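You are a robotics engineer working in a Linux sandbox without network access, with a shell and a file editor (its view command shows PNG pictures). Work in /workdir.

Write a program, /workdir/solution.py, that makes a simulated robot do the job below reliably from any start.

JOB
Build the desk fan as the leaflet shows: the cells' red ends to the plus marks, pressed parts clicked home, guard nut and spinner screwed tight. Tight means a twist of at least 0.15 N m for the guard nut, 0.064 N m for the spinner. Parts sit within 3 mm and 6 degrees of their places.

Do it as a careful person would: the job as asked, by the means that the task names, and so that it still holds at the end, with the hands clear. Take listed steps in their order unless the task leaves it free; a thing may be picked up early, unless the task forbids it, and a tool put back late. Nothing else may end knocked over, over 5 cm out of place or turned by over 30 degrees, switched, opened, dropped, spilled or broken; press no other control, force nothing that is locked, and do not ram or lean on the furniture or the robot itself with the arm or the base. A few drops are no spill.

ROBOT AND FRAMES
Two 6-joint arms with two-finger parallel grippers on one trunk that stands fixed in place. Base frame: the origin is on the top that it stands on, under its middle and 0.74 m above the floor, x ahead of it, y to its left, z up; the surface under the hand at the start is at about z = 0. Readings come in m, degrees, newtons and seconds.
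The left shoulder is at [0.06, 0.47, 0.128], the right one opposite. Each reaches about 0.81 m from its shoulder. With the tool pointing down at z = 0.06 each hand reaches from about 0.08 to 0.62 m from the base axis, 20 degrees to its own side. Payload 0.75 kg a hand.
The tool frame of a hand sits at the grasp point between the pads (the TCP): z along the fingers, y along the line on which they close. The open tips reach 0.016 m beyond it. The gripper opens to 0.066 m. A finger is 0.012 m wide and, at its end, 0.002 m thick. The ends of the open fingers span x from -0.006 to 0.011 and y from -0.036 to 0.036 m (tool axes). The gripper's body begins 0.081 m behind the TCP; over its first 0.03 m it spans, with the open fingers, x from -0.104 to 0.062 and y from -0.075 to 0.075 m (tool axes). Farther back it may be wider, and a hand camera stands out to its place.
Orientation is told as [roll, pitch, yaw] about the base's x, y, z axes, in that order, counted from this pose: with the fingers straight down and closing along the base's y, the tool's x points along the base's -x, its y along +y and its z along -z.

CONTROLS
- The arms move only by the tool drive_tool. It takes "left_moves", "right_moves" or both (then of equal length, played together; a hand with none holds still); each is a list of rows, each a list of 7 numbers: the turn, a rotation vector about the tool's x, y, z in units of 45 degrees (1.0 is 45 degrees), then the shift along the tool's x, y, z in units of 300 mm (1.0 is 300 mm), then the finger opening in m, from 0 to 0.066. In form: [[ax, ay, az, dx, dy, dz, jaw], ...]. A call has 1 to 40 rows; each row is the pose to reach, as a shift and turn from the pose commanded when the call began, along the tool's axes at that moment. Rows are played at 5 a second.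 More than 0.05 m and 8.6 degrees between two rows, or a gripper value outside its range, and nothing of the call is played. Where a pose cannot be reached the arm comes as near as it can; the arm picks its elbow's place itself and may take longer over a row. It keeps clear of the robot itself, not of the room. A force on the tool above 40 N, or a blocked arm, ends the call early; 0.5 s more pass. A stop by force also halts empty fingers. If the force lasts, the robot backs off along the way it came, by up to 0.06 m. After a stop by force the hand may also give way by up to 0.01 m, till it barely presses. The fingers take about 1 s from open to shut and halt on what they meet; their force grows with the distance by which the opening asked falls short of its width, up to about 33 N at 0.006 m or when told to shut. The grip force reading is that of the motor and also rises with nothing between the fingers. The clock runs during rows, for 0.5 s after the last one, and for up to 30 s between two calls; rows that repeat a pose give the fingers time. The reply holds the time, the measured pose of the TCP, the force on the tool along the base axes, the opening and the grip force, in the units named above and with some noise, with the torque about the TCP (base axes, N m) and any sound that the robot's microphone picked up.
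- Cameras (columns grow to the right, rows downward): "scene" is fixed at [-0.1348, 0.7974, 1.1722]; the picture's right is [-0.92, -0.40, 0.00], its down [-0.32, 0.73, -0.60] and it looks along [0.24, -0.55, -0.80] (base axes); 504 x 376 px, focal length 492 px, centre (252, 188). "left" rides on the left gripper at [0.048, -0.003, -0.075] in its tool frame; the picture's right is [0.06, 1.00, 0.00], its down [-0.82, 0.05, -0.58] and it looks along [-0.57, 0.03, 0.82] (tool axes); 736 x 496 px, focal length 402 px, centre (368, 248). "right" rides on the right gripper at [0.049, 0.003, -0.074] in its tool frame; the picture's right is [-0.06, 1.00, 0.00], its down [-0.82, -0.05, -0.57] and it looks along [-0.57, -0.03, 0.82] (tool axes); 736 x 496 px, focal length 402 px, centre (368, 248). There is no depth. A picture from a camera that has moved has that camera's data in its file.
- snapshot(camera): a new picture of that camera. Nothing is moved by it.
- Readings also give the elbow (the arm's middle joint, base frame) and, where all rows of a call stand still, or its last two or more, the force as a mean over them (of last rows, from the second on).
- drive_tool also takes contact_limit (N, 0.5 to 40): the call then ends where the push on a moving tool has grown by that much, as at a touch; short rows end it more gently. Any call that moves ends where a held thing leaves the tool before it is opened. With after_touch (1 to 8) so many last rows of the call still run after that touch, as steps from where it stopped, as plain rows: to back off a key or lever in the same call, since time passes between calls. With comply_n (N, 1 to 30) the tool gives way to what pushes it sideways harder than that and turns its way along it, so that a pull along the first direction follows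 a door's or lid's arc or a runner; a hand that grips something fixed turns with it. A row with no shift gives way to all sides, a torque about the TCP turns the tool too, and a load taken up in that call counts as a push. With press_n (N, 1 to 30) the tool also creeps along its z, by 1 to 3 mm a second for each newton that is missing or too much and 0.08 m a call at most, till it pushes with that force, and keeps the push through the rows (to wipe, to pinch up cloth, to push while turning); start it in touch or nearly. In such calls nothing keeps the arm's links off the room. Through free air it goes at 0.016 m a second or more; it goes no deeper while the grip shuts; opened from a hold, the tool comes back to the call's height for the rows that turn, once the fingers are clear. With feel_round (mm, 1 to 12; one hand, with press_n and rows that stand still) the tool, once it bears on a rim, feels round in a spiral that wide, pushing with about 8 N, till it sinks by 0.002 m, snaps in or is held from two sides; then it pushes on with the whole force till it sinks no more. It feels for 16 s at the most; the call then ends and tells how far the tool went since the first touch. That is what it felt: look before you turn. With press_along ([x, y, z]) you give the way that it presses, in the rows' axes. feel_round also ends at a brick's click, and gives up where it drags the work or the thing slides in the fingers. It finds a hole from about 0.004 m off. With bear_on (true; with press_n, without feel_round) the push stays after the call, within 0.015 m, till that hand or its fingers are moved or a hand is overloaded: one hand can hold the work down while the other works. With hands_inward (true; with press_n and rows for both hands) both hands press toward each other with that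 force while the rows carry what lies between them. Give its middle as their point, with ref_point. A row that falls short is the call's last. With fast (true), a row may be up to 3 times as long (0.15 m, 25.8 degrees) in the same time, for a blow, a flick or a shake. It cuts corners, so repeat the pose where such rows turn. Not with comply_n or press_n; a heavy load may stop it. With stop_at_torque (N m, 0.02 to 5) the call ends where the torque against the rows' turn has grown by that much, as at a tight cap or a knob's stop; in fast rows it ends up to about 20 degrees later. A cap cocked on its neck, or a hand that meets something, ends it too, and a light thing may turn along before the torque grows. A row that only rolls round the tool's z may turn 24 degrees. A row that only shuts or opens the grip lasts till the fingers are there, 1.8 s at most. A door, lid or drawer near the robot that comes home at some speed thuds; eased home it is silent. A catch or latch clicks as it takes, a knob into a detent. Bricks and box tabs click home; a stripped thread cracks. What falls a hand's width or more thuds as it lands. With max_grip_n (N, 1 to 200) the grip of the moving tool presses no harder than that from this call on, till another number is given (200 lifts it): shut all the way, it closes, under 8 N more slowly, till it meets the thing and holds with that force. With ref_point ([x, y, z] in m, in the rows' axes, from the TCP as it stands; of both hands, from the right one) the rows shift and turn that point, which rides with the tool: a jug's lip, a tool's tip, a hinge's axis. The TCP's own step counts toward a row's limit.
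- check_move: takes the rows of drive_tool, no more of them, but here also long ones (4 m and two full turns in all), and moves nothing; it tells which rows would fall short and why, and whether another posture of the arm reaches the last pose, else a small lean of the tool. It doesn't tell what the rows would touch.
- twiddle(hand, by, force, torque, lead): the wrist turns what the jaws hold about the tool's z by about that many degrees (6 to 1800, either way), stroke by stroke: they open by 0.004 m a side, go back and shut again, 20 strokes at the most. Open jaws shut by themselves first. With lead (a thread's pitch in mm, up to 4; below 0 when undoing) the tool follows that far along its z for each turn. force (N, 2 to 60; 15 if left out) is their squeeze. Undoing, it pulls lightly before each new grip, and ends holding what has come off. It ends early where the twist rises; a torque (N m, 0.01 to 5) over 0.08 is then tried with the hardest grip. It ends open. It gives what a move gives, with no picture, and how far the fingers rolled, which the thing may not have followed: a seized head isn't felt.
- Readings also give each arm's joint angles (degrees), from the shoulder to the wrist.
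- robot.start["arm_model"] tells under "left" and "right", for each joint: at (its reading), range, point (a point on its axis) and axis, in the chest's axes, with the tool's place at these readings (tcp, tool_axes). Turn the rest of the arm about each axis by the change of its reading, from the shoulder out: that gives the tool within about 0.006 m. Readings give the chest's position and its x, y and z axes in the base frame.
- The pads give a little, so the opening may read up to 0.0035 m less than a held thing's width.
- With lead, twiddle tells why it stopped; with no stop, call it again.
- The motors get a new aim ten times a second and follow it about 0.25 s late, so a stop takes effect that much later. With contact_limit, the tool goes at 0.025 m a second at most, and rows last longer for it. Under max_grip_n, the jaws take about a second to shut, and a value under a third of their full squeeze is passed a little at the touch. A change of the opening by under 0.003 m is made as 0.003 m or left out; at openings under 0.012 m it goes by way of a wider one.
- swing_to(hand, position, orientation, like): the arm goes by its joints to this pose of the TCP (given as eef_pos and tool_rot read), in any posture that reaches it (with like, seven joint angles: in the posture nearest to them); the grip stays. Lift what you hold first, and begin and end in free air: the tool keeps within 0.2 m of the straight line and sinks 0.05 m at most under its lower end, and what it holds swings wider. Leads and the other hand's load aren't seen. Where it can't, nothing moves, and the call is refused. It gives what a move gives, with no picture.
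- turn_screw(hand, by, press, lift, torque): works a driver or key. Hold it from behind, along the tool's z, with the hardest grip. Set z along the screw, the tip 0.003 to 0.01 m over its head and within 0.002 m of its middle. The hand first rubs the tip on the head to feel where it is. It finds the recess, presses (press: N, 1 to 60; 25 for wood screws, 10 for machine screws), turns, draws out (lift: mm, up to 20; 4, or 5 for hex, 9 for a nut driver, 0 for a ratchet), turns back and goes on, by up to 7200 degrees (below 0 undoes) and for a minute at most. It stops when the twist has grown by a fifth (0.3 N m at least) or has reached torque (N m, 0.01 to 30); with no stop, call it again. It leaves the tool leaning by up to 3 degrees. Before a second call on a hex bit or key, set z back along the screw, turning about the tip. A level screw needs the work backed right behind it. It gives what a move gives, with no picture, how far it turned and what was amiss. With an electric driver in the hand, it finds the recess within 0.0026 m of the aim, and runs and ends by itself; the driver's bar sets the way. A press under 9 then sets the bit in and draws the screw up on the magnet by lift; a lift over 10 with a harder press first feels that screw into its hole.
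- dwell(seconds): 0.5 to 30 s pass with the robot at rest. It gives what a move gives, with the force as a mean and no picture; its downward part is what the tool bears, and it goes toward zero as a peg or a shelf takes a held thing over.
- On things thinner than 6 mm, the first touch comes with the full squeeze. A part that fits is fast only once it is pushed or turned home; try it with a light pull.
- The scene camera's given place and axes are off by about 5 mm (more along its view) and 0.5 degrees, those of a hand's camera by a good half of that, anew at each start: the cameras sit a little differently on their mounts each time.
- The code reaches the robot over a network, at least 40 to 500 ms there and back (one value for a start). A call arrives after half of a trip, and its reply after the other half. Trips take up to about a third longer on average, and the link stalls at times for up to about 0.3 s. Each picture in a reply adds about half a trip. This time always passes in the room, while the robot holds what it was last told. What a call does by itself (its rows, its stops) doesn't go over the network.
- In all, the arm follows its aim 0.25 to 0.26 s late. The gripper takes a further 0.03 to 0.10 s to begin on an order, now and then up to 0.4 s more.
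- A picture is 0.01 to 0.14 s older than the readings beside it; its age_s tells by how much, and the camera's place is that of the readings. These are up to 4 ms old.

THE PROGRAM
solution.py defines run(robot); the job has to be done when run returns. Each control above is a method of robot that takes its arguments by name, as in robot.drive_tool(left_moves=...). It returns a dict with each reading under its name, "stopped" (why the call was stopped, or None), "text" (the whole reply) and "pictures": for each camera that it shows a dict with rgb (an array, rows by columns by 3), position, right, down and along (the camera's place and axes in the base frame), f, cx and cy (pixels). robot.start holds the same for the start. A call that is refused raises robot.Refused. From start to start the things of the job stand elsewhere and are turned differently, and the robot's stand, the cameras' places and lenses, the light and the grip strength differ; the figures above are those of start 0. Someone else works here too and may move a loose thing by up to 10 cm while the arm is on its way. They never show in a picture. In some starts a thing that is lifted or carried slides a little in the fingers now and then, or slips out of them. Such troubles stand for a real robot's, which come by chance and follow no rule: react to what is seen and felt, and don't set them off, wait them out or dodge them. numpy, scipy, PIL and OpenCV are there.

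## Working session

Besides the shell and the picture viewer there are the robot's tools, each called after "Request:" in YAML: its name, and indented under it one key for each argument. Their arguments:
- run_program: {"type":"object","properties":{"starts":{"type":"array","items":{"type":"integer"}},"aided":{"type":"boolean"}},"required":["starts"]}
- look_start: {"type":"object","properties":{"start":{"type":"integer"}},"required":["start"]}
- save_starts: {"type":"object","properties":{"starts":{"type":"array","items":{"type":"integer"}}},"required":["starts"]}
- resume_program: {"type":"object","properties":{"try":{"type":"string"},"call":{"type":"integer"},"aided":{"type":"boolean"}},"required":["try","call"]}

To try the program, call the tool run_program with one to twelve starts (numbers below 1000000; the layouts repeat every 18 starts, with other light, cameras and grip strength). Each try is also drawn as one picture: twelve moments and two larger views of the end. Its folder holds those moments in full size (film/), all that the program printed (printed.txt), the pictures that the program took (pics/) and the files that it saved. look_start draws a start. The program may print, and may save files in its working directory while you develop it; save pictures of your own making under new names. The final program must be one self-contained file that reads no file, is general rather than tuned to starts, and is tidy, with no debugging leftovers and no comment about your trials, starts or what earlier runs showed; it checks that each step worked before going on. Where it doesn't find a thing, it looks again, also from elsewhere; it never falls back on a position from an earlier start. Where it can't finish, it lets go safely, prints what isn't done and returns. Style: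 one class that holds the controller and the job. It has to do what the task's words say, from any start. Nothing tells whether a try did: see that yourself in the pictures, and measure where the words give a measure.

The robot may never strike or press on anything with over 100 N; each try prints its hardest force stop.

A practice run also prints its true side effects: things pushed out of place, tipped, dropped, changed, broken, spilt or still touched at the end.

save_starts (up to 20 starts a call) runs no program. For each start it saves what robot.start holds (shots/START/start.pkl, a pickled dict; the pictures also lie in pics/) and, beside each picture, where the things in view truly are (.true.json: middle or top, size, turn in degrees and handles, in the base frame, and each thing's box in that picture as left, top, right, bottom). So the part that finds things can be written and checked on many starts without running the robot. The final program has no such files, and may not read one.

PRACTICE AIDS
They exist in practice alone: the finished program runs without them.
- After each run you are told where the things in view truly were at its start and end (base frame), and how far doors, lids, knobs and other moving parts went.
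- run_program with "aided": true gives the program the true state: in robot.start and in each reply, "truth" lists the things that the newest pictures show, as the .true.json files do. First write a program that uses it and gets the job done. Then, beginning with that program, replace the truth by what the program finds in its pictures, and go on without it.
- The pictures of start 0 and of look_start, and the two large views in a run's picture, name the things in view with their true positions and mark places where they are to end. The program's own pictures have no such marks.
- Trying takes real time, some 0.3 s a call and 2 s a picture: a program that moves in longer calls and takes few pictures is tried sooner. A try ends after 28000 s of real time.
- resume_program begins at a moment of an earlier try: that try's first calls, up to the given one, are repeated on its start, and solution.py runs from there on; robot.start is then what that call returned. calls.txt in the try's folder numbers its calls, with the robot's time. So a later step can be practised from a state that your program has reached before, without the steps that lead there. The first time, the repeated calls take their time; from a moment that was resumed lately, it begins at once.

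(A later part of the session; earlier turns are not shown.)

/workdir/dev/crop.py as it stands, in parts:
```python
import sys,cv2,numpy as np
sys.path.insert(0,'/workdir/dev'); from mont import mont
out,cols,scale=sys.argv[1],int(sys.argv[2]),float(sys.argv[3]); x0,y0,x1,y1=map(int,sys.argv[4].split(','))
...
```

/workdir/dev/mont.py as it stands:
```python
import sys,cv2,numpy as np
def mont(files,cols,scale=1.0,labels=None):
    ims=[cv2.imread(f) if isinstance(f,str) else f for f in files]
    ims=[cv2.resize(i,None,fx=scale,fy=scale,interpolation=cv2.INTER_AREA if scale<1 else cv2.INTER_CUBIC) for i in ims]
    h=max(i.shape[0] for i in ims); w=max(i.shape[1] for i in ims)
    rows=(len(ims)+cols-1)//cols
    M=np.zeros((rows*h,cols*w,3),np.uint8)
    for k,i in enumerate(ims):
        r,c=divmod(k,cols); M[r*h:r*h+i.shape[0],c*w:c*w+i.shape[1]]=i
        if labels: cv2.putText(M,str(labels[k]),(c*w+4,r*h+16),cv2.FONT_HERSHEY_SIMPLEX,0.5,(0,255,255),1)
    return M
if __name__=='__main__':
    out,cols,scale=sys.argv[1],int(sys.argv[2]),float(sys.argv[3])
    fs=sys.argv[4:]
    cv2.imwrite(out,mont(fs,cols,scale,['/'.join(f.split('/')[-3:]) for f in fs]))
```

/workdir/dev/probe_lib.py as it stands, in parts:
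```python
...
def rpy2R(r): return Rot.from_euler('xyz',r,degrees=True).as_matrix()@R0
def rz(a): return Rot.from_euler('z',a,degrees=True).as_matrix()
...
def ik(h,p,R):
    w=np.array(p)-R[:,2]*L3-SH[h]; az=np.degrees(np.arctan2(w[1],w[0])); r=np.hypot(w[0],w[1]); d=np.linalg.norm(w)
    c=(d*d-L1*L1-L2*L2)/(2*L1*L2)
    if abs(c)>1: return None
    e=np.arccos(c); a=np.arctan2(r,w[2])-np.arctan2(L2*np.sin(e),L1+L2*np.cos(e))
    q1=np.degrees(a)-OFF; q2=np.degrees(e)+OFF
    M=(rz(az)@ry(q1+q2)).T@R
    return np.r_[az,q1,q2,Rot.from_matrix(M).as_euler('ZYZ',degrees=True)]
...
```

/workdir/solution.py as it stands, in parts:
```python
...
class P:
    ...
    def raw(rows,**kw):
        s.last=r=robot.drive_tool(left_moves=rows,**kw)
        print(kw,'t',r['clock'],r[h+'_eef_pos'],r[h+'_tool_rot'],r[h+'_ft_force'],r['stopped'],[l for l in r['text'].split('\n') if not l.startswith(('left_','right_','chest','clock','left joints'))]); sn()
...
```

```bash
cd /workdir; head -c 3300 runs/004_start4/printed.txt | cut -c1-420; python3 - <<'E'
import sys; sys.path.insert(0,'dev')
from probe_lib import *
np.set_printoptions(suppress=True,linewidth=200,precision=2)
L=pickle.load(open('runs/004_start4/log.pkl','rb'))
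A=rz(-55); p0=L[2]['cmd'][-1][0]; q0=ik('left',*L[2]['cmd'][-1]); print(q0)
for i,l in enumerate(L[2:123]):
    if i>42 and i%2: continue
    h=l['h'];p,R=l['cmd'][-1]; r=l['read']; pm=np.array(r[h+'_eef_pos']);Rm=rpy2R(r[h+'_tool_rot'])
    qc=ik(h,p,R); qm=ik(h,pm,Rm)
    print(i,np.round(A.T@(p-p0)*1000,0),np.round(A.T@(pm-p0)*1000,1),(qm-qc),np.round(A.T@r[h+'_ft_force'],0))
E
```

```text
dwell [0.3208, 0.0888, 0.0959] [0.3202, 0.0892, 0.0944] [1.7, -1.2, 5.2] [0.5, 0.5, 3.7]
n 123
clock: 135.1
left_eef_pos: [0.3166, 0.0903, 0.0999]
left_tool_rot: [0.0, 1.1, -54.9]
left_ft_force: [-6.4, 9.7, -2.6]
left_moment: [-0.26, -0.21, 0.04]
left_grip_width: 0.0659
left_finger_force: 0.1
left_joint angles: [56.0, 23.3, 0.0, 82.3, 0.0, 75.6, 1.0]
left_elbow: [0.1569, 0.3261, 0.3799]
right_eef_pos: [0.2481, -0.4516, 0.2501]
right_tool_rot: [0.8, -0.3, -0.1]
right_ft_force: [0.5, -0.2, -0.3]
right_moment: [0.0, 0.03, -0.01]
right_grip_width: 0.0659
right_finger_force: 0.0
right_joint angles: [4.8, -32.3, 0.0, 115.3, 0.8, 96.7, 5.0]
right_elbow: [-0.0491, -0.479, 0.4131]
chest position
left t137.9 at [288.9  41.9  59.5] err [-0.5  4.3 -5.5] [ 0.9  0.4 -0.1] F [-4.0, 7.6, 1.1] w 0.0 23.0 None | 
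left t139.5 at [289.2  40.8  56.4] err [-0.2  3.2 41.4] [ 1.2  0.6 -0.1] F [-2.8, 4.2, -2.1] w 0.0 22.6 stopped in row 1 (left hand): the force on the tool changed by as much as was asked; the commanded pose now lies on the row's line, as far along as the tool got | 
{'press_n': 3} t 142.1 [0.2898, 0.0394, 0.0496] [0.1, 0.6, -55.0] [1.7, -1.8, 5.7] None []
{'press_n': 8} t 144.7 [0.2898, 0.0395, 0.0335] [0.1, 0.5, -55.0] [1.7, -3.4, 18.4] None []
{'press_n': 15} t 147.2 [0.2898, 0.0395, 0.0335] [0.1, 0.4, -55.0] [1.6, -1.5, 17.9] None []
{'press_n': 25} t 149.8 [0.2898, 0.0396, 0.0334] [0.1, -0.1, -55.0] [-0.8, 5.5, 27.4] None []
{'press_n': 3} t 152.4 [0.2896, 0.0398, 0.0336] [0.1, 0.3, -55.1] [-4.2, 10.6, 11.3] None []
{} t 153.9 [0.2896, 0.0398, 0.0336] [0.1, 0.3, -55.1] [-4.9, 10.6, 11.0] None []
{} t 155.3 [0.2896, 0.0398, 0.0336] [0.1, 0.3, -55.1] [-5.8, 11.5, 5.1] None []
{} t 156.6 [0.2894, 0.0398, 0.0337] [0.2, 0.5, -55.0] [-5.7, 13.4, 0.0] None []
{} t 158.0 [0.2888, 0.0404, 0.0338] [0.2, 0.8, -55.1] [-5.7, 11.8, -0.2] None []
{} t 159.3 [0.2884, 0.0409, 0.0339] [0.2, 1.1, -55.1] [-1.9, 4.7, -0.7] None []
{} t 160.7 [0.2878, 0.0415, 0.0347] [0.3, 1.4, -55.1] [-5.1, 10.0, -1.7] None []
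{} t 162.0 [0.2881, 0.0411, 0.0371] [0.3, 1.5, -55.1] [-4.8, 9.2, -2.5] None []
{} t 163.4 [0.2877, 0.0417, 0.0375] [0.3, 1.7, -55.1] [-3.0, 6.7, -2.9] None []
{} t 164.8 [0.2875, 0.0418, 0.039] [0.3, 2.0, -55.1] [-3.4, 8.0, -4.2] None []
{} t 166.2 [0.2876, 0.0416, 0.0393] [0.3, 1.9, -55.1] [-0.4, 1.4, -0.8] None []
{} t 167.5 [0.2881, 0.0404, 0.0391] [0.3, 1.5, -55.1] [3.5, -7.5, 2.7] None []
{} t 168.9 [0.2885, 0.0403, 0.0383] [0.3, 1.3, -55.1] [3.7, -7.3, 3.1] None []
{} t 170.3 [0.289, 0.0395, 0.0369] [0.2, 0.9, -55.1] [2.5, -4.6, 4.2] None []
{} t 171.7 [0.2891, 0.0392, 0.0356] [0.2, 0.7, -55.1] [1.5, -3.4, 3.5] None []
{} t 173.0 [0.2894, 0.0387, 0.0345] [0.2, 0.6, -55.1] [0.6, -1.9, 5.3] None []
{} t 174.4 [0.2894, 0.039, 0.0335] [0.2, 0.6, -55.1] [-0.5, 1.1, 10.2] None []
{} t 175.7 [0.2894, 0.039, 0.0334] [0.2, 0.6, -55.1] [-0.3, -2.2, 16.0] None []
{} t 177.1 [0.2894, 0.039, 0.0334] [0.2, 0.3, -55.1] [0.8, -2.9, 19.2] None []
{} t 178.5 [0.2894, 0.0391, 0.0334] [0.1, 0.1, -55.1] [0.2, 0.2, 22.5] None []
{} t 179.8 [0.2894, 0.0391, 0.0334] [0.1, 0.0, -55.1] [-0.8, 1.9, 25.1] None []
{} t 181.2 [0.2894, 0.0391, 0.0333] [0.1, -0.1, -55.1] [-1.3, 4.7, 29.6] None []
{} t 182.6 [0.2895, 0.0391, 0.0333] [0.1, -0.2, -55.1] [-3.0, 6.0, 32.0] None []
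{} t 18
[-55.86  23.69  83.57  -0.    72.74  -0.86]
0 [0. 0. 0.] [0.4 1.9 5.9] [ 0.23 -0.86  0.21  0.01 -0.25  0.03] [2. 1. 5.]
1 [0. 0. 2.] [-0.7  1.6  4.3] [ 0.19 -0.73  0.71  0.01 -0.68 -0.01] [-11.   1.  -1.]
2 [0. 0. 4.] [-0.5  1.6  5.8] [ 0.19 -0.59  0.59  0.01 -0.6  -0.01] [-13.   0.  -2.]
3 [0. 0. 6.] [-1.3  1.4  6.1] [ 0.17 -0.39  0.61  0.   -0.42 -0.03] [-11.   2.  -3.]
4 [0. 0. 8.] [-1.9  1.2  6.9] [ 0.14 -0.29  0.69 -0.   -0.4  -0.06] [-10.   0.  -3.]
5 [ 0.  0. 10.] [-2.2  1.5  8.1] [ 0.19 -0.26  0.78 -0.   -0.43 -0.01] [-9.  0. -5.]
6 [ 0.  0. 12.] [-1.1  1.4 10.7] [ 0.17 -0.08  0.38 -0.   -0.2   0.07] [-10.  -0.  -4.]
7 [ 0.  0. 14.] [-1.4  1.3 11.9] [ 0.15 -0.04  0.47 -0.   -0.24  0.06] [-8. -1. -4.]
8 [ 0.  0. 16.] [-1.8  1.3 12.3] [ 0.16  0.11  0.56 -0.01 -0.27  0.06] [-7.  1. -4.]
9 [ 0.  0. 18.] [-2.2  1.2 12.7] [ 0.15  0.17  0.77 -0.01 -0.45  0.05] [-5.  1. -4.]
10 [ 0.  0. 20.] [-2.5  0.9 13.4] [ 0.11  0.31  0.81 -0.01 -0.42  0.02] [-5.  0. -5.]
11 [ 0.  0. 18.] [-2.3  0.9 13.8] [ 0.11  0.17  0.57 -0.01 -0.13  0.01] [-5.  1. -3.]
12 [ 0.  0. 16.] [-1.3  0.8 14.1] [ 0.1   0.12  0.19 -0.01  0.09 -0.  ] [ 2. -0.  0.]
13 [ 0.  0. 14.] [-0.3  0.7 13.8] [ 0.13 -0.06  0.13 -0.1  -0.08  0.06] [6. 0. 3.]
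14 [ 0.  0. 12.] [ 0.3  0.6 13.5] [ 0.12 -0.15 -0.05 -0.1   0.    0.05] [7. 1. 4.]
15 [ 0.  0. 10.] [ 0.2  0.6 12.1] [ 0.12 -0.21 -0.08 -0.1   0.09  0.04] [7. 0. 3.]
16 [0. 0. 8.] [-0.2  0.6 10.8] [ 0.12 -0.39  0.06 -0.1   0.02  0.04] [6. 1. 4.]
17 [0. 0. 6.] [ 0.   0.6 10.5] [ 0.11 -0.5  -0.09 -0.1   0.19  0.04] [ 3. -1.  4.]
18 [0. 0. 4.] [ 0.9  0.6 10.3] [ 0.11 -0.57 -0.33 -0.09  0.31  0.04] [ 4. -1.  5.]
19 [0. 0. 2.] [-0.2  0.6  7. ] [ 0.12 -0.65  0.04 -0.1   0.1   0.04] [ 3. -1.  4.]
20 [0. 0. 0.] [0.  0.6 6.7] [ 0.11 -0.77 -0.1  -0.1   0.27  0.04] [0. 0. 3.]
21 [ 0.  0. -2.] [0.1 0.3 4.5] [ 0.08 -0.82  0.02 -0.09  0.1   0.  ] [ 3. -1.  4.]
22 [ 0.  0. -4.] [0.8 0.6 2.9] [ 0.12 -0.84 -0.02 -0.09 -0.04  0.05] [1. 0. 4.]
23 [ 0.  0. -6.] [0.9 0.4 1.8] [ 0.08 -0.89 -0.13 -0.09  0.11  0.01] [ 2. -0.  4.]
24 [ 0.  0. -8.] [0.8 0.5 0.5] [ 0.1  -0.94 -0.18 -0.09  0.22  0.03] [2. 1. 6.]
25 [  0.   0. -10.] [ 1.   0.3 -1.8] [ 0.08 -0.91 -0.17 -0.09  0.18  0.01] [1. 1. 5.]
26 [  0.   0. -12.] [ 1.1  0.5 -3.8] [ 0.1  -0.96 -0.09 -0.09  0.05  0.03] [1. 1. 5.]
27 [  0.   0. -14.] [ 1.2  0.7 -6. ] [ 0.13 -0.92 -0.11 -0.09  0.03  0.06] [2. 1. 6.]
28 [  0.   0. -16.] [ 1.1  0.4 -7.6] [ 0.09 -0.91 -0.22 -0.09  0.22  0.02] [ 2. -0.  5.]
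29 [  0.   0. -18.] [  1.4   0.6 -10.3] [ 0.12 -0.76 -0.32 -0.09  0.28  0.05] [-1. -1.  4.]
30 [  0.   0. -20.] [  1.4   0.6 -11.9] [ 0.12 -0.79 -0.35 -0.09  0.34  0.05] [ 3. -0.  4.]
31 [  0.   0. -18.] [  1.2   0.6 -12.3] [ 0.12 -0.67 -0.06 -0.09 -0.07  0.05] [-7.  0. -0.]
32 [  0.   0. -16.] [  1.1   0.6 -12.4] [ 0.11 -0.48  0.05 -0.1  -0.28  0.04] [-3. -0.  0.]
33 [  0.   0. -14.] [ -0.5   0.6 -12.5] [ 0.11 -0.38  0.31 -0.1  -0.24  0.05] [-4.  0. -1.]
34 [  0.   0. -12.] [ -1.2   0.5 -12.2] [ 0.1  -0.28  0.5  -0.1  -0.32  0.04] [-8. -1. -2.]
35 [  0.   0. -10.] [ -1.7   0.4 -11.9] [ 0.09 -0.12  0.58 -0.11 -0.36  0.03] [-6.  0. -3.]
36 [ 0.  0. -8.] [ -2.7   0.5 -11.8] [ 0.1  -0.07  0.89 -0.11 -0.51  0.03] [-6. -0. -5.]
37 [ 0.  0. -6.] [ -2.5   0.4 -11.1] [ 0.09  0.11  0.85 -0.11 -0.56  0.03] [-6. -1. -5.]
38 [ 0.  0. -4.] [-2.8  0.2 -9.9] [ 0.07  0.24  0.8  -0.12 -0.44  0.01] [-6.  0. -5.]
39 [ 0.  0. -2.] [-3.1  0.5 -9. ] [ 0.1   0.3   0.92 -0.12 -0.52  0.04] [-5. -1. -5.]
40 [0. 0. 0.] [-2.3  0.4 -6.9] [ 0.09  0.38  0.78 -0.11 -0.56  0.03] [-5. -0. -6.]
41 [2. 0. 0.] [ 0.1  0.4 -4. ] [ 0.1   0.07  0.69 -0.11 -0.46  0.03] [-8. -0. -4.]
42 [ 4. -0.  0.] [2.5 0.3 0. ] [ 0.08 -0.35  0.56 -0.1  -0.32  0.01] [-10.   0.  -3.]
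44 [ 8. -0.  0.] [6.7 0.2 4.2] [ 0.06 -0.88  0.59 -0.1  -0.32  0.09] [-15.   1.  -2.]
46 [12. -0.  0.] [9.6 0.3 4.5] [ 0.07 -1.12  0.93 -0.1  -0.42  0.09] [-15.   1.  -3.]
48 [16. -0.  0.] [15.   0.2  4.9] [ 0.06 -0.86  0.44 -0.1  -0.19  0.09] [-15.   0.  -2.]
50 [20. -0.  0.] [18.7  0.2  5.3] [ 0.06 -0.95  0.52 -0.1  -0.17  0.09] [-15.   0.  -2.]
52 [16. -0.  0.] [17.7  0.2  3.6] [ 0.06 -0.06 -0.61 -0.1   0.37  0.09] [ 5. -0.  5.]
54 [12. -0.  0.] [12.3  0.3 -4.4] [ 0.04  0.71 -0.29 -0.01  0.18  0.04] [12.  1.  1.]
56 [ 8. -0.  0.] [  7.6   0.3 -10.4] [ 0.04  1.47 -0.33 -0.02  0.26  0.05] [18. -1. -0.]
58 [ 4. -0.  0.] [  3.2   0.2 -10.8] [ 0.03  1.41 -0.14 -0.02  0.12  0.04] [18. -0. -0.]
60 [0. 0. 0.] [ 0.1  0.3 -9.5] [ 0.05  1.44 -0.42 -0.02  0.28  0.05] [18.  0. -0.]
62 [-4.  0.  0.] [-4.1  0.3 -9. ] [ 0.04  1.38 -0.41 -0.02  0.33  0.05] [17.  0.  0.]
64 [-8.  0.  0.] [-7.3  0.4 -9. ] [ 0.06  1.52 -0.62 -0.02  0.4   0.06] [16. -0. -1.]
66 [-12.   0.   0.] [-11.7   0.2  -9. ] [ 0.04  1.46 -0.5  -0.02  0.34  0.05] [16. -0.  0.]
68 [-16.   0.   0.] [-16.4   0.4  -9.4] [ 0.06  1.29 -0.12 -0.02  0.03  0.07] [16. -1. -0.]
70 [-20.   0.   0.] [-19.9   0.4  -7.8] [ 0.06  1.28 -0.43 -0.02  0.34  0.06] [15. -1. -0.]
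72 [-16.   0.   0.] [-18.5   0.5  -6.5] [ 0.07  0.52  0.5  -0.01 -0.12  0.07] [-4. -0. -3.]
74 [-12.   0.   0.] [-12.9   0.4  -1. ] [ 0.05 -0.17  0.47  0.   -0.4   0.05] [-10.   1.  -3.]
76 [-8.  0.  0.] [-9.1  0.5  4.1] [ 0.06 -0.83  0.49  0.01 -0.26  0.05] [-14.   0.  -2.]
78 [-4.  0.  0.] [-5.6  0.5  3.2] [ 0.06 -0.88  0.76  0.01 -0.48  0.06] [-13.   1.  -2.]
80 [0. 0. 0.] [-1.9  0.3  4. ] [ 0.03 -0.97  0.76  0.01 -0.39  0.03] [-14.   1.  -3.]
82 [0. 4. 0.] [-1.5  2.7  4.3] [-0.17 -0.93  0.63  0.01 -0.3  -0.27] [-10.   0.  -2.]
84 [0. 8. 0.] [-1.2  6.7  4.4] [-0.16 -0.87  0.51  0.   -0.25 -0.26] [-12.  -0.  -1.]
86 [ 0. 12.  0.] [-1.1 10.6  4.5] [-0.18 -0.87  0.5  -0.   -0.23 -0.27] [-11.  -1.  -2.]
88 [ 0. 16.  0.] [-1.  15.3  4.5] [-0.09 -0.85  0.46 -0.01 -0.22 -0.08] [-5. -1.  1.]
90 [ 0. 20.  0.] [-1.3 18.6  4.3] [-0.16 -0.88  0.56 -0.01 -0.28 -0.26] [-2.  0.  1.]
92 [ 0. 16.  0.] [-1.3 18.1  4.1] [ 0.27 -0.85  0.55 -0.02 -0.3   0.27] [-4.  1.  1.]
94 [ 0. 12.  0.] [-0.9 13.7  4. ] [ 0.22 -0.79  0.47 -0.01 -0.28  0.22] [-7.  1.  0.]
96 [0. 8. 0.] [-0.5  9.2  3.8] [ 0.15 -0.65  0.28 -0.   -0.13  0.05] [-7.  1. -0.]
98 [0. 4. 0.] [-0.6  5.6  3.8] [ 0.2  -0.65  0.29  0.   -0.14  0.1 ] [-6.  0.  1.]
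100 [0. 0. 0.] [-0.6  1.4  3.7] [ 0.17 -0.66  0.32  0.01 -0.16  0.17] [-7. -0.  2.]
102 [-0. -4.  0.] [-0.3 -2.2  3.4] [ 0.22 -0.59  0.27  0.01 -0.18  0.11] [-5. -0.  1.]
104 [-0. -8.  0.] [-0.4 -7.   3.2] [ 0.12 -0.58  0.3   0.02 -0.22  0.02] [1. 1. 3.]
106 [ -0. -12.   0.] [ -0.7 -10.2   3.3] [ 0.21 -0.66  0.41  0.02 -0.24  0.1 ] [-11.   1.  -1.]
108 [ -0. -16.   0.] [ -0.4 -13.4   3. ] [ 0.31 -0.59  0.35  0.02 -0.26  0.2 ] [3. 0. 3.]
110 [ -0. -20.   0.] [ -0.7 -19.1   2.7] [ 0.1  -0.55  0.35  0.02 -0.2  -0.01] [-13.   0.  -1.]
112 [ -0. -16.   0.] [ -0.4 -18.    2.7] [-0.27 -0.54  0.33  0.03 -0.29 -0.37] [-8. -0. -1.]
114 [ -0. -12.   0.] [ -0.4 -14.    2.7] [-0.26 -0.48  0.23  0.02 -0.15 -0.36] [-0. -0.  2.]
116 [-0. -8.  0.] [-0.2 -9.4  2.7] [-0.18 -0.45  0.18  0.02 -0.13 -0.28] [ 0. -1.  1.]
118 [-0. -4.  0.] [-0.5 -5.5  2.3] [-0.2  -0.47  0.3   0.01 -0.23 -0.3 ] [-0. -1.  1.]
120 [0. 0. 0.] [-0.4 -1.2  2.1] [-0.15 -0.38  0.19  0.01 -0.11 -0.26] [ 2. -0.  2.]
```

```bash
cd /workdir
mkdir -p src; cat > src/10_geometry.py <<'E'
"""Builds the desk fan with two arms, guided by the hand cameras.

Lengths are in mm and angles in degrees, unless a name says otherwise. A pose is a 4 x 4 matrix.
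"""
from types import SimpleNamespace

import cv2
import numpy as np
from scipy.spatial import ConvexHull
from scipy.spatial.transform import Rotation

# ---------------------------------------------------------------- poses

UP = np.array([0.0, 0.0, 1.0])


def pose(rot=None, at=(0, 0, 0)):
    out = np.eye(4)
    if rot is not None:
        out[:3, :3] = rot
    out[:3, 3] = at
    return out


def shift(x=0.0, y=0.0, z=0.0):
    return pose(at=(x, y, z))


def spin(vector):
    """The turn given by a rotation vector."""
    return pose(cv2.Rodrigues(np.radians(np.asarray(vector, float)))[0])


def rot_x(angle):
    return spin((angle, 0, 0))


def rot_y(angle):
    return spin((0, angle, 0))


def rot_z(angle):
    return spin((0, 0, angle))


def inverse(t):
    return pose(t[:3, :3].T, -t[:3, :3].T @ t[:3, 3])


def carry(t, points):
    return np.asarray(points, float) @ t[:3, :3].T + t[:3, 3]


def turn_of(t):
    return np.degrees(Rotation.from_matrix(t[:3, :3]).as_rotvec())


def twist_of(t):
    """A pose as six numbers: its shift and its rotation vector."""
    return np.r_[t[:3, 3], turn_of(t)]


def from_twist(six):
    return pose(spin(six[3:])[:3, :3], six[:3])


def yaw_of(t):
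    return np.degrees(np.arctan2(t[1, 0] - t[0, 1], t[0, 0] + t[1, 1]))


def bearing(vector):
    return np.degrees(np.arctan2(vector[1], vector[0]))


def tilt_of(t):
    return np.degrees(np.arccos(np.clip(t[2, 2], -1, 1)))


def wrap(angle, period=360.0):
    return (angle + period / 2) % period - period / 2


def unit(vectors):
    vectors = np.asarray(vectors, float)
    return vectors / np.maximum(np.linalg.norm(vectors, axis=-1, keepdims=True), 1e-9)


def ramp(value, zero, one):
    return np.clip((value - zero) / (one - zero), 0, 1)


def norm(vector):
    return float(np.linalg.norm(vector))


E
cat > src/20_solids.py <<'E'
# ---------------------------------------------------------------- solids
# A shape holds what a camera can see of a thing (edge samples, limbs of round faces) and what
# hides other things (convex hulls, tubes). An edge sample is a row of: point, tangent, the normals
# of the two faces that meet there, 1 if it shows as a crease, and the colour.

ANY, PALE, DARK, BLUE, RED, TEAL, ORANGE, MAT = range(8)
SAMPLE_STEP = 1.0


def shape(*pieces, edges=(), limbs=(), hulls=(), tubes=()):
    def stack(own, name, width):
        return np.vstack([np.reshape(own, (-1, width))] + [getattr(p, name) for p in pieces])
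    return SimpleNamespace(edges=stack(edges, "edges", 14), limbs=stack(limbs, "limbs", 7),
                           tubes=stack(tubes, "tubes", 6),
                           hulls=list(hulls) + [h for p in pieces for h in p.hulls])


def placed(piece, t):
    """The piece at another pose. Round faces and tubes only stand a pose that keeps z."""
    edges, limbs, tubes = piece.edges.copy(), piece.limbs.copy(), piece.tubes.copy()
    edges[:, :3] = carry(t, edges[:, :3])
    edges[:, 3:12] = (edges[:, 3:12].reshape(-1, 3) @ t[:3, :3].T).reshape(-1, 9)
    for rows, heights in ((limbs, [3, 5]), (tubes, [4, 5])):
        rows[:, :2] = rows[:, :2] @ t[:2, :2].T + t[:2, 3]
        rows[:, heights] += t[2, 3]
    return shape(edges=edges, limbs=limbs, tubes=tubes, hulls=[h @ inverse(t) for h in piece.hulls])


def repeated(piece, count):
    return shape(*[placed(piece, rot_z(360 * k / count)) for k in range(count)])


def line(start, end, normal_a=UP, normal_b=UP, colour=PALE, crease=True):
    start, end = np.array(start, float), np.array(end, float)
    count = max(1, int(norm(end - start) / SAMPLE_STEP))
    along = (np.arange(count)[:, None] + 0.5) / count
    rest = np.r_[unit(end - start), unit(normal_a), unit(normal_b), crease, colour]
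    return shape(edges=np.c_[start + along * (end - start), np.tile(rest, (count, 1))])


def rectangle(x0, x1, y0, y1, z):
    return [(x0, y0, z), (x1, y0, z), (x1, y1, z), (x0, y1, z)]


def outline(corners, colour=ANY):
    """The border of a flat mark that faces up."""
    return shape(*[line(a, b, colour=colour) for a, b in zip(corners, corners[1:] + corners[:1])])


def opening(x0, x1, y0, y1, z, slope=90.0, above=0.0):
    """The rim of a rectangular hole whose walls fall at `slope` below it and at `above` over it."""
    corners = np.array(rectangle(x0, x1, y0, y1, z), float)
    sides = []
    for a, b in zip(corners, np.roll(corners, -1, 0)):
        inward = np.cross(UP, unit(b - a))
        upper, lower = (UP * np.cos(s) + inward * np.sin(s) for s in np.radians([above, slope]))
        sides.append(line(a, b, upper, lower))
    return shape(*sides)


def solid(points, colour=PALE, seen=True, hides=True):
    """The convex hull of the points."""
    hull = ConvexHull(np.array(points, float))
    sides = []
    for face, (corners, others) in enumerate(zip(hull.simplices, hull.neighbors)):
        for k, other in enumerate(others):
            a, b = hull.equations[face, :3], hull.equations[other, :3]
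            if seen and other > face and a @ b < 0.9999:
                sides.append(line(*hull.points[np.delete(corners, k)], a, b, colour, a @ b < 0.88))
    planes = np.unique(np.round(hull.equations, 4), axis=0)
    return shape(*sides, hulls=[planes] if hides else [])


def box(x0, x1, y0, y1, z0, z1, **look):
    return solid(rectangle(x0, x1, y0, y1, z0) + rectangle(x0, x1, y0, y1, z1), **look)


def lathe(profile, colour=PALE, hides=True):
    """A body of revolution about z. The (radius, z) profile runs up its outside."""
    profile = np.array(profile, float)
    steps = unit(np.diff(profile, axis=0))
    normals = np.c_[steps[:, 1], -steps[:, 0]]
    rings, limbs, tubes = [], [], []
    for (radius, z), a, b in zip(profile[1:-1], normals[:-1], normals[1:]):
        angle = np.linspace(0, 2 * np.pi, max(8, int(2 * np.pi * radius / SAMPLE_STEP)), endpoint=False)
        c, s, one = np.cos(angle), np.sin(angle), np.ones_like(angle)
        rings.append(np.c_[radius * c, radius * s, z * one, -s, c, 0 * one, a[0] * c, a[0] * s, a[1] * one,
                           b[0] * c, b[0] * s, b[1] * one, (a @ b < 0.88) * one, colour * one])
    bore = profile[:, 0].min()
    for low, high, normal in zip(profile[:-1], profile[1:], normals):
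        if normal[0] > 0.3:
            limbs.append([0, 0, *low, *high, colour])
            if hides:
                tubes.append([0, 0, bore, min(low[0], high[0]), low[1], high[1]])
    return shape(edges=np.vstack(rings), limbs=limbs, tubes=tubes)


def limb_samples(limbs, eye):
    """Edge samples along the lines where the round faces turn away from the eye."""
    rows = [np.zeros((0, 14))]
    for x, y, r0, z0, r1, z1, colour in limbs:
        length = np.hypot(r1 - r0, z1 - z0)
        outward, upward = (z1 - z0) / length, (r0 - r1) / length
        cosine = (r0 - upward * (eye[2] - z0) / outward) / max(np.hypot(eye[0] - x, eye[1] - y), 1e-6)
        if abs(cosine) >= 1 or length < SAMPLE_STEP:
            continue
        along = ((np.arange(int(length / SAMPLE_STEP)) + 0.5) / int(length / SAMPLE_STEP))[:, None]
        for sign in (-1, 1):
            angle = np.arctan2(eye[1] - y, eye[0] - x) + sign * np.arccos(cosine)
            radial = np.array([np.cos(angle), np.sin(angle), 0])
            low, high = (x, y, z0) + r0 * radial, (x, y, z1) + r1 * radial
            normal, toward = outward * radial + upward * UP, 0.01 * unit(eye - low)
            rest = np.r_[unit(high - low), normal + toward, normal - toward, 0, colour]
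            rows.append(np.c_[low + along * (high - low), np.tile(rest, (len(along), 1))])
    return np.vstack(rows)


def hidden(piece, points, eye, grow=-0.15):
    """Which of the points the piece, grown by a margin, hides from the eye."""
    rays = eye - points
    covered = np.zeros(len(points), bool)
    for planes in piece.hulls:
        start = points @ planes[:, :3].T + planes[:, 3] - grow
        rate = rays @ planes[:, :3].T
        cross = -start / np.where(np.abs(rate) < 1e-9, 1e-9, rate)
        enter = np.where(rate <= -1e-9, cross, 0).max(1)
        leave = np.where(rate > -1e-9, cross, 1).min(1)
        covered |= np.maximum(enter, 0) < np.minimum(leave, 1)
    rise = np.where(np.abs(rays[:, 2]) < 1e-9, 1e-9, rays[:, 2])
    flat = np.maximum((rays[:, :2] ** 2).sum(1), 1e-9)
    for x, y, inner, outer, z0, z1 in piece.tubes:
        ends = np.clip(np.sort([(z0 - grow - points[:, 2]) / rise, (z1 + grow - points[:, 2]) / rise], 0), 0, 1)
        start = points[:, :2] - (x, y)
        nearest = np.clip(-(start * rays[:, :2]).sum(1) / flat, *ends)
        first, last, least = (np.hypot(*(start + t[:, None] * rays[:, :2]).T) for t in (*ends, nearest))
        covered |= (ends[0] < ends[1]) & (least < outer + grow) & (np.maximum(first, last) > inner - grow)
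    return covered


E
cat > src/40_vision.py <<'E'
# ---------------------------------------------------------------- pictures
# A view is a picture with its lens and the pose of its camera (x right, y down, z along).
# A body is a shape with a pose; `free` says whether a fit may move it.

def body(piece, t, free=True, seen=True, grow=-0.15):
    return SimpleNamespace(shape=piece, pose=t, free=free, seen=seen, grow=grow)


def make_view(picture):
    axes = np.column_stack([picture["right"], picture["down"], picture["along"]])
    camera = pose(Rotation.from_matrix(axes).as_matrix(), 1000 * np.asarray(picture["position"]))
    image = cv2.GaussianBlur(np.asarray(picture["rgb"], np.float32), (0, 0), 0.6)
    return SimpleNamespace(image=image, focal=picture["f"], pose=camera, read=camera.copy(), free=True, mask=None,
                           centre=np.array([picture["cx"], picture["cy"]]) - 0.5, responses={})


def colour_scores(rgb):
    """How well each colour class, along a new last axis, suits the pixels: 0 to 1."""
    r, g, b = (np.log(rgb[..., k] + 12.0) for k in range(3))
    top = rgb.max(-1)
    green = np.minimum(g - r, 1.6 * (g - b) + 0.04)
    spread = np.maximum(np.maximum(r, g), b) - np.minimum(np.minimum(r, g), b)
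    plain = ramp(spread, 0.42, 0.25) * ramp(green, 0.22, 0.10)
    return np.stack([np.ones_like(top),
                     plain * ramp(top, 35, 60),
                     plain * ramp(top, 150, 100),
                     ramp(b - g, 0.15, 0.3) * ramp(b - r, 0.25, 0.45),
                     ramp(r - g, 0.4, 0.65) * ramp(g - b, 0.4, 0.25),
                     ramp(b - r, 0.2, 0.4) * ramp(np.abs(b - g - 0.03), 0.22, 0.12),
                     ramp(r - g, 0.12, 0.3) * ramp(g - b, 0.2, 0.4),
                     ramp(green, 0.10, 0.22)], -1)


def project(view, points):
    local = carry(inverse(view.pose), points)
    return view.focal * local[..., :2] / np.maximum(local[..., 2:], 1.0) + view.centre


def cast(view, pixels, z=0.0):
    """Where the rays through the pixels meet the level z."""
    pixels = np.asarray(pixels, float)
    rays = np.concatenate([(pixels - view.centre) / view.focal, np.ones_like(pixels[..., :1])], -1)
    rays = rays @ view.pose[:3, :3].T
    return view.pose[:3, 3] + rays * ((z - view.pose[2, 3]) / np.minimum(rays[..., 2:], -0.05))


def visible_edges(view, item, others, most=500, border=3):
    """The body's edge samples that the view should show, with where they lie in the picture."""
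    to_camera = inverse(view.pose) @ item.pose
    eye = inverse(to_camera)[:3, 3]
    rows = np.vstack([item.shape.edges, limb_samples(item.shape.limbs, eye)])
    sight = unit(eye - rows[:, :3])
    facing = np.c_[(rows[:, 6:9] * sight).sum(1), (rows[:, 9:12] * sight).sum(1)]
    contour = (facing[:, 0] > 0) != (facing[:, 1] > 0)
    local = carry(to_camera, rows[:, :3])
    pixels = view.focal * local[:, :2] / np.maximum(local[:, 2:], 1.0) + view.centre
    size = np.array(view.image.shape[1::-1])
    keep = contour | ((facing.min(1) > 0.08) & (rows[:, 12] > 0))
    keep &= (local[:, 2] > 15) & (pixels > border).all(1) & (pixels < size - 1 - border).all(1)
    keep &= np.abs((rows[:, 3:6] * sight).sum(1)) < 0.96
    index = np.flatnonzero(keep)
    if view.mask is not None and border >= 0:
        index = index[view.mask[pixels[index, 1].astype(int), pixels[index, 0].astype(int)] == 0]
    if len(index) > 2 * most:
        index = index[np.linspace(0, len(index) - 1, 2 * most).astype(int)]
    index = index[~hidden(item.shape, rows[index, :3] + 0.3 * sight[index], eye)]
    for other in others:
        if other is not item and len(index):
            to_other = inverse(other.pose) @ item.pose
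            points = carry(to_other, rows[index, :3] + 0.3 * sight[index])
            index = index[~hidden(other.shape, points, carry(to_other, eye), other.grow)]
    if len(index) > most:
        index = index[np.linspace(0, len(index) - 1, most).astype(int)]
    rows, local = rows[index], local[index]
    across = np.cross(local, rows[:, 3:6] @ to_camera[:3, :3].T)
    outward = ((rows[:, 6:9] + rows[:, 9:12]) @ to_camera[:3, :3].T * across).sum(1)
    normals = unit(across[:, :2]) * np.where(outward < 0, -1, 1)[:, None]
    return SimpleNamespace(points=rows[:, :3], pixels=pixels[index], normals=normals, contour=contour[index],
                           colours=rows[:, 13].astype(int), index=index)


def edge_candidates(view, samples, reach, best=4):
    """For each sample the steps in colour near it: their offsets along its normal and their worth."""
    step = 0.5 if reach <= 6 else 1.0
    side = int(round(2 / step))
    offsets = np.arange(-reach - 3, reach + 3.01, step)
    tangents = samples.normals[:, ::-1] * (1, -1)
    grid = (samples.pixels[:, None] + offsets[:, None] * samples.normals[:, None]).astype(np.float32)
    strip = sum(cv2.remap(view.image, grid + (k * tangents[:, None]).astype(np.float32), None, cv2.INTER_LINEAR,
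                          borderMode=cv2.BORDER_REPLICATE) for k in (-2, -1, 0, 1, 2)) / 5
    gap = int(round(1 / step))
    before, after = np.roll(strip, gap, 1), np.roll(strip, -gap, 1)
    slope = np.linalg.norm(after - before, axis=2)
    strength = slope / np.sqrt((before + after).mean(2) / 200 + 0.25)
    left, right = np.roll(slope, 1, 1), np.roll(slope, -1, 1)
    peak = (slope > left) & (slope >= right) & (np.abs(offsets) <= reach)
    fine = offsets + step * 0.5 * (left - right) / np.minimum(left + right - 2 * slope, -1e-6)
    suits = np.take_along_axis(colour_scores(strip), samples.colours[:, None, None], 2)[..., 0]
    inside, outside = np.roll(suits, side, 1), np.roll(suits, -side, 1)
    plain = (samples.colours == ANY)[:, None]
    fitting = np.where(samples.contour[:, None] & ~plain, inside * (1 - 0.5 * outside), 0.6 * inside * outside)
    worth = peak * fitting * ramp(strength, 4, 10) * (0.3 + 0.7 * ramp(strength, 8, 45))
    order = np.argsort(-worth, axis=1)[:, :best]
    return np.take_along_axis(np.where(peak, fine, 0), order, 1), np.take_along_axis(worth, order, 1)


def measure(view, item, others, reach, most=500):
    samples = visible_edges(view, item, others, most)
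    if len(samples.points) < 4:
        return None
    offsets, samples.worth = edge_candidates(view, samples, reach)
    samples.targets = (samples.pixels * samples.normals).sum(1)[:, None] + offsets
    samples.view, samples.body = view, item
    return samples


def misfit(samples, blur):
    """Each sample's distance in pixels to the edge it most likely belongs to, and its weight."""
    pixels = project(samples.view, carry(samples.body.pose, samples.points))
    gaps = samples.targets - (pixels * samples.normals).sum(1)[:, None]
    likely = samples.worth * np.exp(-0.5 * (gaps / blur) ** 2)
    sharp = likely ** 2
    return (sharp * gaps).sum(1) / (sharp.sum(1) + 1e-12), likely.max(1) / (likely.max(1) + 0.25)


def sensitivities(samples):
    """How the samples move in the picture with small twists of their body and of the camera."""
    view = samples.view
    to_camera = inverse(view.pose) @ samples.body.pose
    local = carry(to_camera, samples.points)
    depth = local[:, 2:]
    pull = view.focal / depth * np.c_[samples.normals, -(samples.normals * local[:, :2]).sum(1) / depth[:, 0]]
    own = pull @ to_camera[:3, :3]
    return (np.c_[own, np.radians(np.cross(samples.points, own))],
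            -np.c_[pull, np.radians(np.cross(local, pull))])


def tie(first, second, expected, sigmas, about=None):
    """A belief that `second`, seen from `first` (None: the base), has the expected pose.

    The six sigmas hold in the frame `about`, which is given in the axes of `second`."""
    return SimpleNamespace(first=first, second=second, expected=expected, sigmas=np.asarray(sigmas, float),
                           about=np.eye(4) if about is None else about)


def adjoint(t):
    """Carries a small twist from the frame t to the frame in which t is given."""
    rot = t[:3, :3]
    return np.block([[rot, np.radians(np.cross(t[:3, 3], rot.T).T)], [np.zeros((3, 3)), rot]])


def fit(pairs, ties, others=(), reaches=(12, 6, 3), most=500):
    """Moves the free views and bodies until the edges of each (view, body) pair match the picture.

    Each pair's quality, the share of its samples that lie on an edge, comes back in a list."""
    nodes = [n for pair in pairs for n in pair] + [n for t in ties for n in (t.first, t.second) if n is not None]
    free = list({id(n): n for n in nodes if n.free}.values())
    slot = {id(n): slice(6 * k, 6 * k + 6) for k, n in enumerate(free)}
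    others = list({id(b): b for b in [b for _, b in pairs] + list(others)}.values())
    found = []
    for reach in reaches:
        found = [measure(view, item, others, reach, most) for view, item in pairs]
        for blur in np.maximum(reach * np.array([0.7, 0.55, 0.4, 0.3, 0.24, 0.2]), 0.6):
            matrix, vector = 1e-4 * np.eye(6 * len(free)), np.zeros(6 * len(free))
            terms = []
            for samples in filter(None, found):
                gaps, weights = misfit(samples, blur)
                scale = np.sqrt(weights) / (1.0 + 1.5 * blur)
                terms.append((gaps, scale, zip((samples.body, samples.view), sensitivities(samples))))
            for t in ties:
                between = (t.second.pose if t.first is None else inverse(t.first.pose) @ t.second.pose) @ t.about
                slopes = ((t.second, adjoint(inverse(t.about))), (t.first, -adjoint(inverse(between))))
                terms.append((-twist_of(inverse(t.expected @ t.about) @ between), 1 / t.sigmas, slopes))
            for gaps, scale, slopes in terms:
                rows = np.zeros((len(gaps), len(vector)))
                for node, slope in slopes:
                    if id(node) in slot:
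                        rows[:, slot[id(node)]] += slope * scale[:, None]
                matrix += rows.T @ rows
                vector += rows.T @ (gaps * scale)
            change = np.linalg.solve(matrix, vector)
            for node in free:
                node.pose = node.pose @ from_twist(change[slot[id(node)]])
    for node in free:
        node.doubt = np.linalg.inv(matrix)[slot[id(node)], slot[id(node)]]
    return [quality(samples) for samples in found]


def quality(samples):
    if samples is None:
        return SimpleNamespace(share=0.0, outline=0.0, count=0)
    weights = misfit(samples, 1.0)[1] > 0.3
    return SimpleNamespace(share=weights.mean(), count=len(weights),
                           outline=(weights & samples.contour).sum() / max(samples.contour.sum(), 1))


def edge_responses(view, colour, scale):
    """A coarse map, for each of 16 directions, of where that colour ends toward that direction."""
    if (colour, scale) not in view.responses:
        small = cv2.resize(view.image, None, fx=1 / scale, fy=1 / scale, interpolation=cv2.INTER_AREA)
        level = colour_scores(small)[..., colour].astype(np.float32)
        if colour == PALE:
            level = level * (0.4 + 0.6 * small.mean(2) / 200)
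        slopes = [cv2.Sobel(level, cv2.CV_32F, *order) / 4 for order in ((1, 0), (0, 1))]
        size, heading = np.hypot(*slopes), np.arctan2(-slopes[1], -slopes[0])
        size = ramp(size, 0.04, 0.35)
        if view.mask is not None:
            size = size * (cv2.resize(view.mask, small.shape[1::-1], interpolation=cv2.INTER_AREA) == 0)
        maps = [size * np.maximum(np.cos(heading - k * np.pi / 8), 0) ** 6 for k in range(16)]
        view.responses[colour, scale] = np.stack([
            cv2.GaussianBlur(cv2.dilate(m.astype(np.float32), np.ones((3, 3))), (0, 0), 0.8) for m in maps])
    return view.responses[colour, scale]


def best_shift(view, item, others, reach, scale=2, most=120):
    """The shift in pixels that lays the body's contours best on the picture, and how well."""
    samples = visible_edges(view, item, others, 4 * most)
    index = np.flatnonzero(samples.contour & (samples.colours != ANY))
    if len(index) < 12:
        return np.zeros(2), 0.0
    index = index[np.linspace(0, len(index) - 1, min(most, len(index))).astype(int)]
    span = int(np.ceil(reach / scale))
    total = np.zeros((2 * span + 1, 2 * span + 1), np.float32)
    for k in index:
        heading = int(np.round(np.arctan2(*samples.normals[k, ::-1]) * 8 / np.pi)) % 16
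        level = edge_responses(view, samples.colours[k], scale)[heading]
        x, y = ((samples.pixels[k] + 0.5) / scale).astype(int)
        x0, y0 = max(x - span, 0), max(y - span, 0)
        patch = level[y0:y + span + 1, x0:x + span + 1]
        total[y0 - y + span:, x0 - x + span:][:patch.shape[0], :patch.shape[1]] += patch
    row, column = np.unravel_index(total.argmax(), total.shape)
    return (np.array([column, row]) - span) * float(scale), float(total.max()) / len(index)


E
cat > dev/vis.py <<'E'
import sys,pickle,glob,os,time
sys.path.insert(0,'/workdir/dev')
from mont import mont
for _f in sorted(glob.glob('/workdir/src/[1-5]*.py')): exec(compile(open(_f).read(),_f,'exec'))
np.set_printoptions(suppress=True,linewidth=200,precision=2)
TD=np.diag([-1.,1,-1,1])
def toolpose(r,h): return pose(Rotation.from_euler('xyz',r[h+'_tool_rot'],degrees=True).as_matrix(),1000*np.array(r[h+'_eef_pos']))@TD
def load(f):
    d=pickle.load(open(f,'rb')); v=make_view(d['pic']); v.d=d; v.raw=d['pic']['rgb']; v.hand=d['cam']; v.name=os.path.basename(f)[:-4]
    if v.hand!='scene': v.tool=toolpose(d['last'],v.hand); v.gap=d['last'][v.hand+'_grip_width']*1000
    return v
def tpose(t,z=0): return shift(t['centre'][0]*1000,t['centre'][1]*1000,z)@rot_z(t['yaw'])
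def draw(v,bodies,others=(),scale=2,crop=None,gamma=0.8,most=1500,img=None):
    im=(255*((v.raw if img is None else img)[...,::-1]/255.)**gamma).astype(np.uint8)
    S=[measure(v,b,list(bodies)+list(others),3,most) for b in bodies]
    S=[s for s in S if s is not None]
    if crop=='auto' and S:
        P=np.vstack([s.pixels for s in S]); lo=np.maximum(P.min(0)-12,0).astype(int); hi=(P.max(0)+12).astype(int); crop=(lo[0],lo[1],hi[0],hi[1])
    if crop is None or crop=='auto': crop=(0,0,im.shape[1],im.shape[0])
    im=im[crop[1]:crop[3],crop[0]:crop[2]]
    if scale>20: scale=scale/max(im.shape[:2])
    im=cv2.resize(im,None,fx=scale,fy=scale,interpolation=cv2.INTER_CUBIC)
    for s in S:
        g,w=misfit(s,1.0)
        for p,ww in zip(s.pixels,w):
            q=((p-crop[:2]+0.5)*scale-0.5)*16
            cv2.circle(im,(int(q[0]),int(q[1])),14,(255,0,255) if ww>0.3 else (0,220,255),-1,cv2.LINE_AA,4)
    return im
def aim(v,point,px):
    """turn the camera about the wrist-ish centre so that point shifts by px"""
    a=unit(carry(inverse(v.pose),point)); b=unit(np.r_[(project(v,point)+px-v.centre)/v.focal,1])
    v.pose=v.pose@spin(np.degrees(np.cross(b,a)))
def ortho(v,T,z,x0,x1,y0,y1,res=8):
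    X,Y=np.meshgrid(np.arange(x0,x1,1/res),np.arange(y1,y0,-1/res))
    px=project(v,carry(T,np.dstack([X,Y,0*X+z]))).astype(np.float32)
    im=cv2.remap(np.ascontiguousarray(v.raw[...,::-1]),px,None,cv2.INTER_CUBIC)
    return grid(im,x0,x1,y0,y1,res)
def grid(im,x0,x1,y0,y1,res):
    im=(255*(im/255.)**0.85).astype(np.uint8); o=im.copy()
    for x in range(int(np.ceil(x0/10))*10,int(x1)+1,10):
        c=int(round((x-x0)*res)); cv2.line(o,(c,0),(c,9999),(0,255,255),1); cv2.putText(im,str(x),(c+2,12),0,0.4,(0,0,255)); cv2.putText(o,str(x),(c+2,12),0,0.4,(0,0,255))
    for y in range(int(np.ceil(y0/10))*10,int(y1)+1,10):
        c=int(round((y1-y)*res)); cv2.line(o,(0,c),(9999,c),(0,255,255),1); cv2.putText(im,str(y),(2,c-2),0,0.4,(0,0,255)); cv2.putText(o,str(y),(2,c-2),0,0.4,(0,0,255))
    return cv2.addWeighted(im,0.65,o,0.35,0)
E
cat > dev/t1.py <<'E'
from vis import *
def rr(a,b,r,z,n=6):
    return [(sx*(a-r+r*np.cos(t)),sy*(b-r+r*np.sin(t)),z) for sx in(1,-1) for sy in(1,-1) for t in np.linspace(0,np.pi/2,n)]
foot=solid(rr(62,68,12,0)+rr(62,68,12,18))
ims=[];orth=[]
for k in range(10):
    v=load(f'/workdir/runs/003_start4/weighted_foot_{k}.pkl'); b=body(foot,tpose(v.d['thing']),free=False)
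    px,sc=best_shift(v,b,[],60); aim(v,b.pose[:3,3],px)
    q=fit([(v,b)],[tie(None,v,v.read,[10]*3+[4]*3)],reaches=(16,10,6,3))
    e=v.pose@inverse(v.read)
    print(k,px,round(sc,2),q,'tcp err',carry(e,v.tool[:3,3])-v.tool[:3,3],'rot',turn_of(e),'in tool',turn_of(inverse(v.tool)@e@v.tool))
    ims.append(draw(v,[b],scale=0.6))
    if k in(6,7): orth.append(ortho(v,b.pose,18,-70,70,-75,75,5.5))
cv2.imwrite('/workdir/dev/m1.png',mont(ims[:9],3)); cv2.imwrite('/workdir/dev/m2.png',mont(orth,2))
E
cd dev; time python3 t1.py
```

```text
0 [18. -4.] 0.82 [namespace(share=np.float64(0.8964497041420119), count=338, outline=np.float64(0.8964497041420119))] tcp err [5.31 3.21 4.01] rot [ 1.64  0.56 -1.16] in tool [ 1.22 -1.22  1.17]
1 [14. 10.] 0.52 [namespace(share=np.float64(0.8769633507853403), count=382, outline=np.float64(0.8769633507853403))] tcp err [6.38 6.97 3.78] rot [ 1.87  0.9  -1.15] in tool [2.06 0.3  1.16]
2 [-12.  16.] 0.54 [namespace(share=np.float64(0.8232189973614775), count=379, outline=np.float64(0.8232189973614775))] tcp err [3.39 9.36 4.4 ] rot [ 1.91  1.17 -1.19] in tool [1.03 1.98 1.2 ]
3 [-18.   8.] 0.56 [namespace(share=np.float64(0.8265895953757225), count=346, outline=np.float64(0.8265895953757225))] tcp err [-0.32  7.65  4.16] rot [ 1.76  1.24 -1.19] in tool [-1.05  1.88  1.19]
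4 [-16.  -8.] 0.78 [namespace(share=np.float64(0.9339080459770115), count=348, outline=np.float64(0.9339080459770115))] tcp err [-1.14  3.56  4.1 ] rot [ 1.65  0.94 -1.16] in tool [-1.89 -0.13  1.16]
5 [  4. -12.] 0.76 [namespace(share=np.float64(0.8409785932721713), count=327, outline=np.float64(0.8409785932721713))] tcp err [1.91 1.31 3.95] rot [ 1.54  0.66 -1.15] in tool [-0.57 -1.57  1.15]
6 [-6. -6.] 0.69 [namespace(share=np.float64(0.8240223463687151), count=358, outline=np.float64(0.8240223463687151))] tcp err [-0.53 -0.3   2.28] rot [ 0.95  0.91 -2.11] in tool [-1.59 -1.15  1.52]
7 [-22.  -8.] 0.75 [namespace(share=np.float64(0.9480122324159022), count=327, outline=np.float64(0.9480122324159022))] tcp err [1.46 5.83 2.78] rot [ 1.65 -0.12 -0.04] in tool [-1.39 -0.25  0.87]
8 [-16.  18.] 0.45 [namespace(share=np.float64(0.892), count=500, outline=np.float64(0.8641025641025641))] tcp err [ 0.23  8.48 -2.23] rot [ 1.84  0.96 -1.42] in tool [0.5  2.06 1.36]
9 [10.  6.] 0.75 [namespace(share=np.float64(0.9506172839506173), count=405, outline=np.float64(0.9445983379501385))] tcp err [2.93 6.21 0.08] rot [ 0.76  1.63 -2.59] in tool [ 2.85 -0.05  1.34]
real	0m1.883s
user	0m1.635s
sys	0m0.250s
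```

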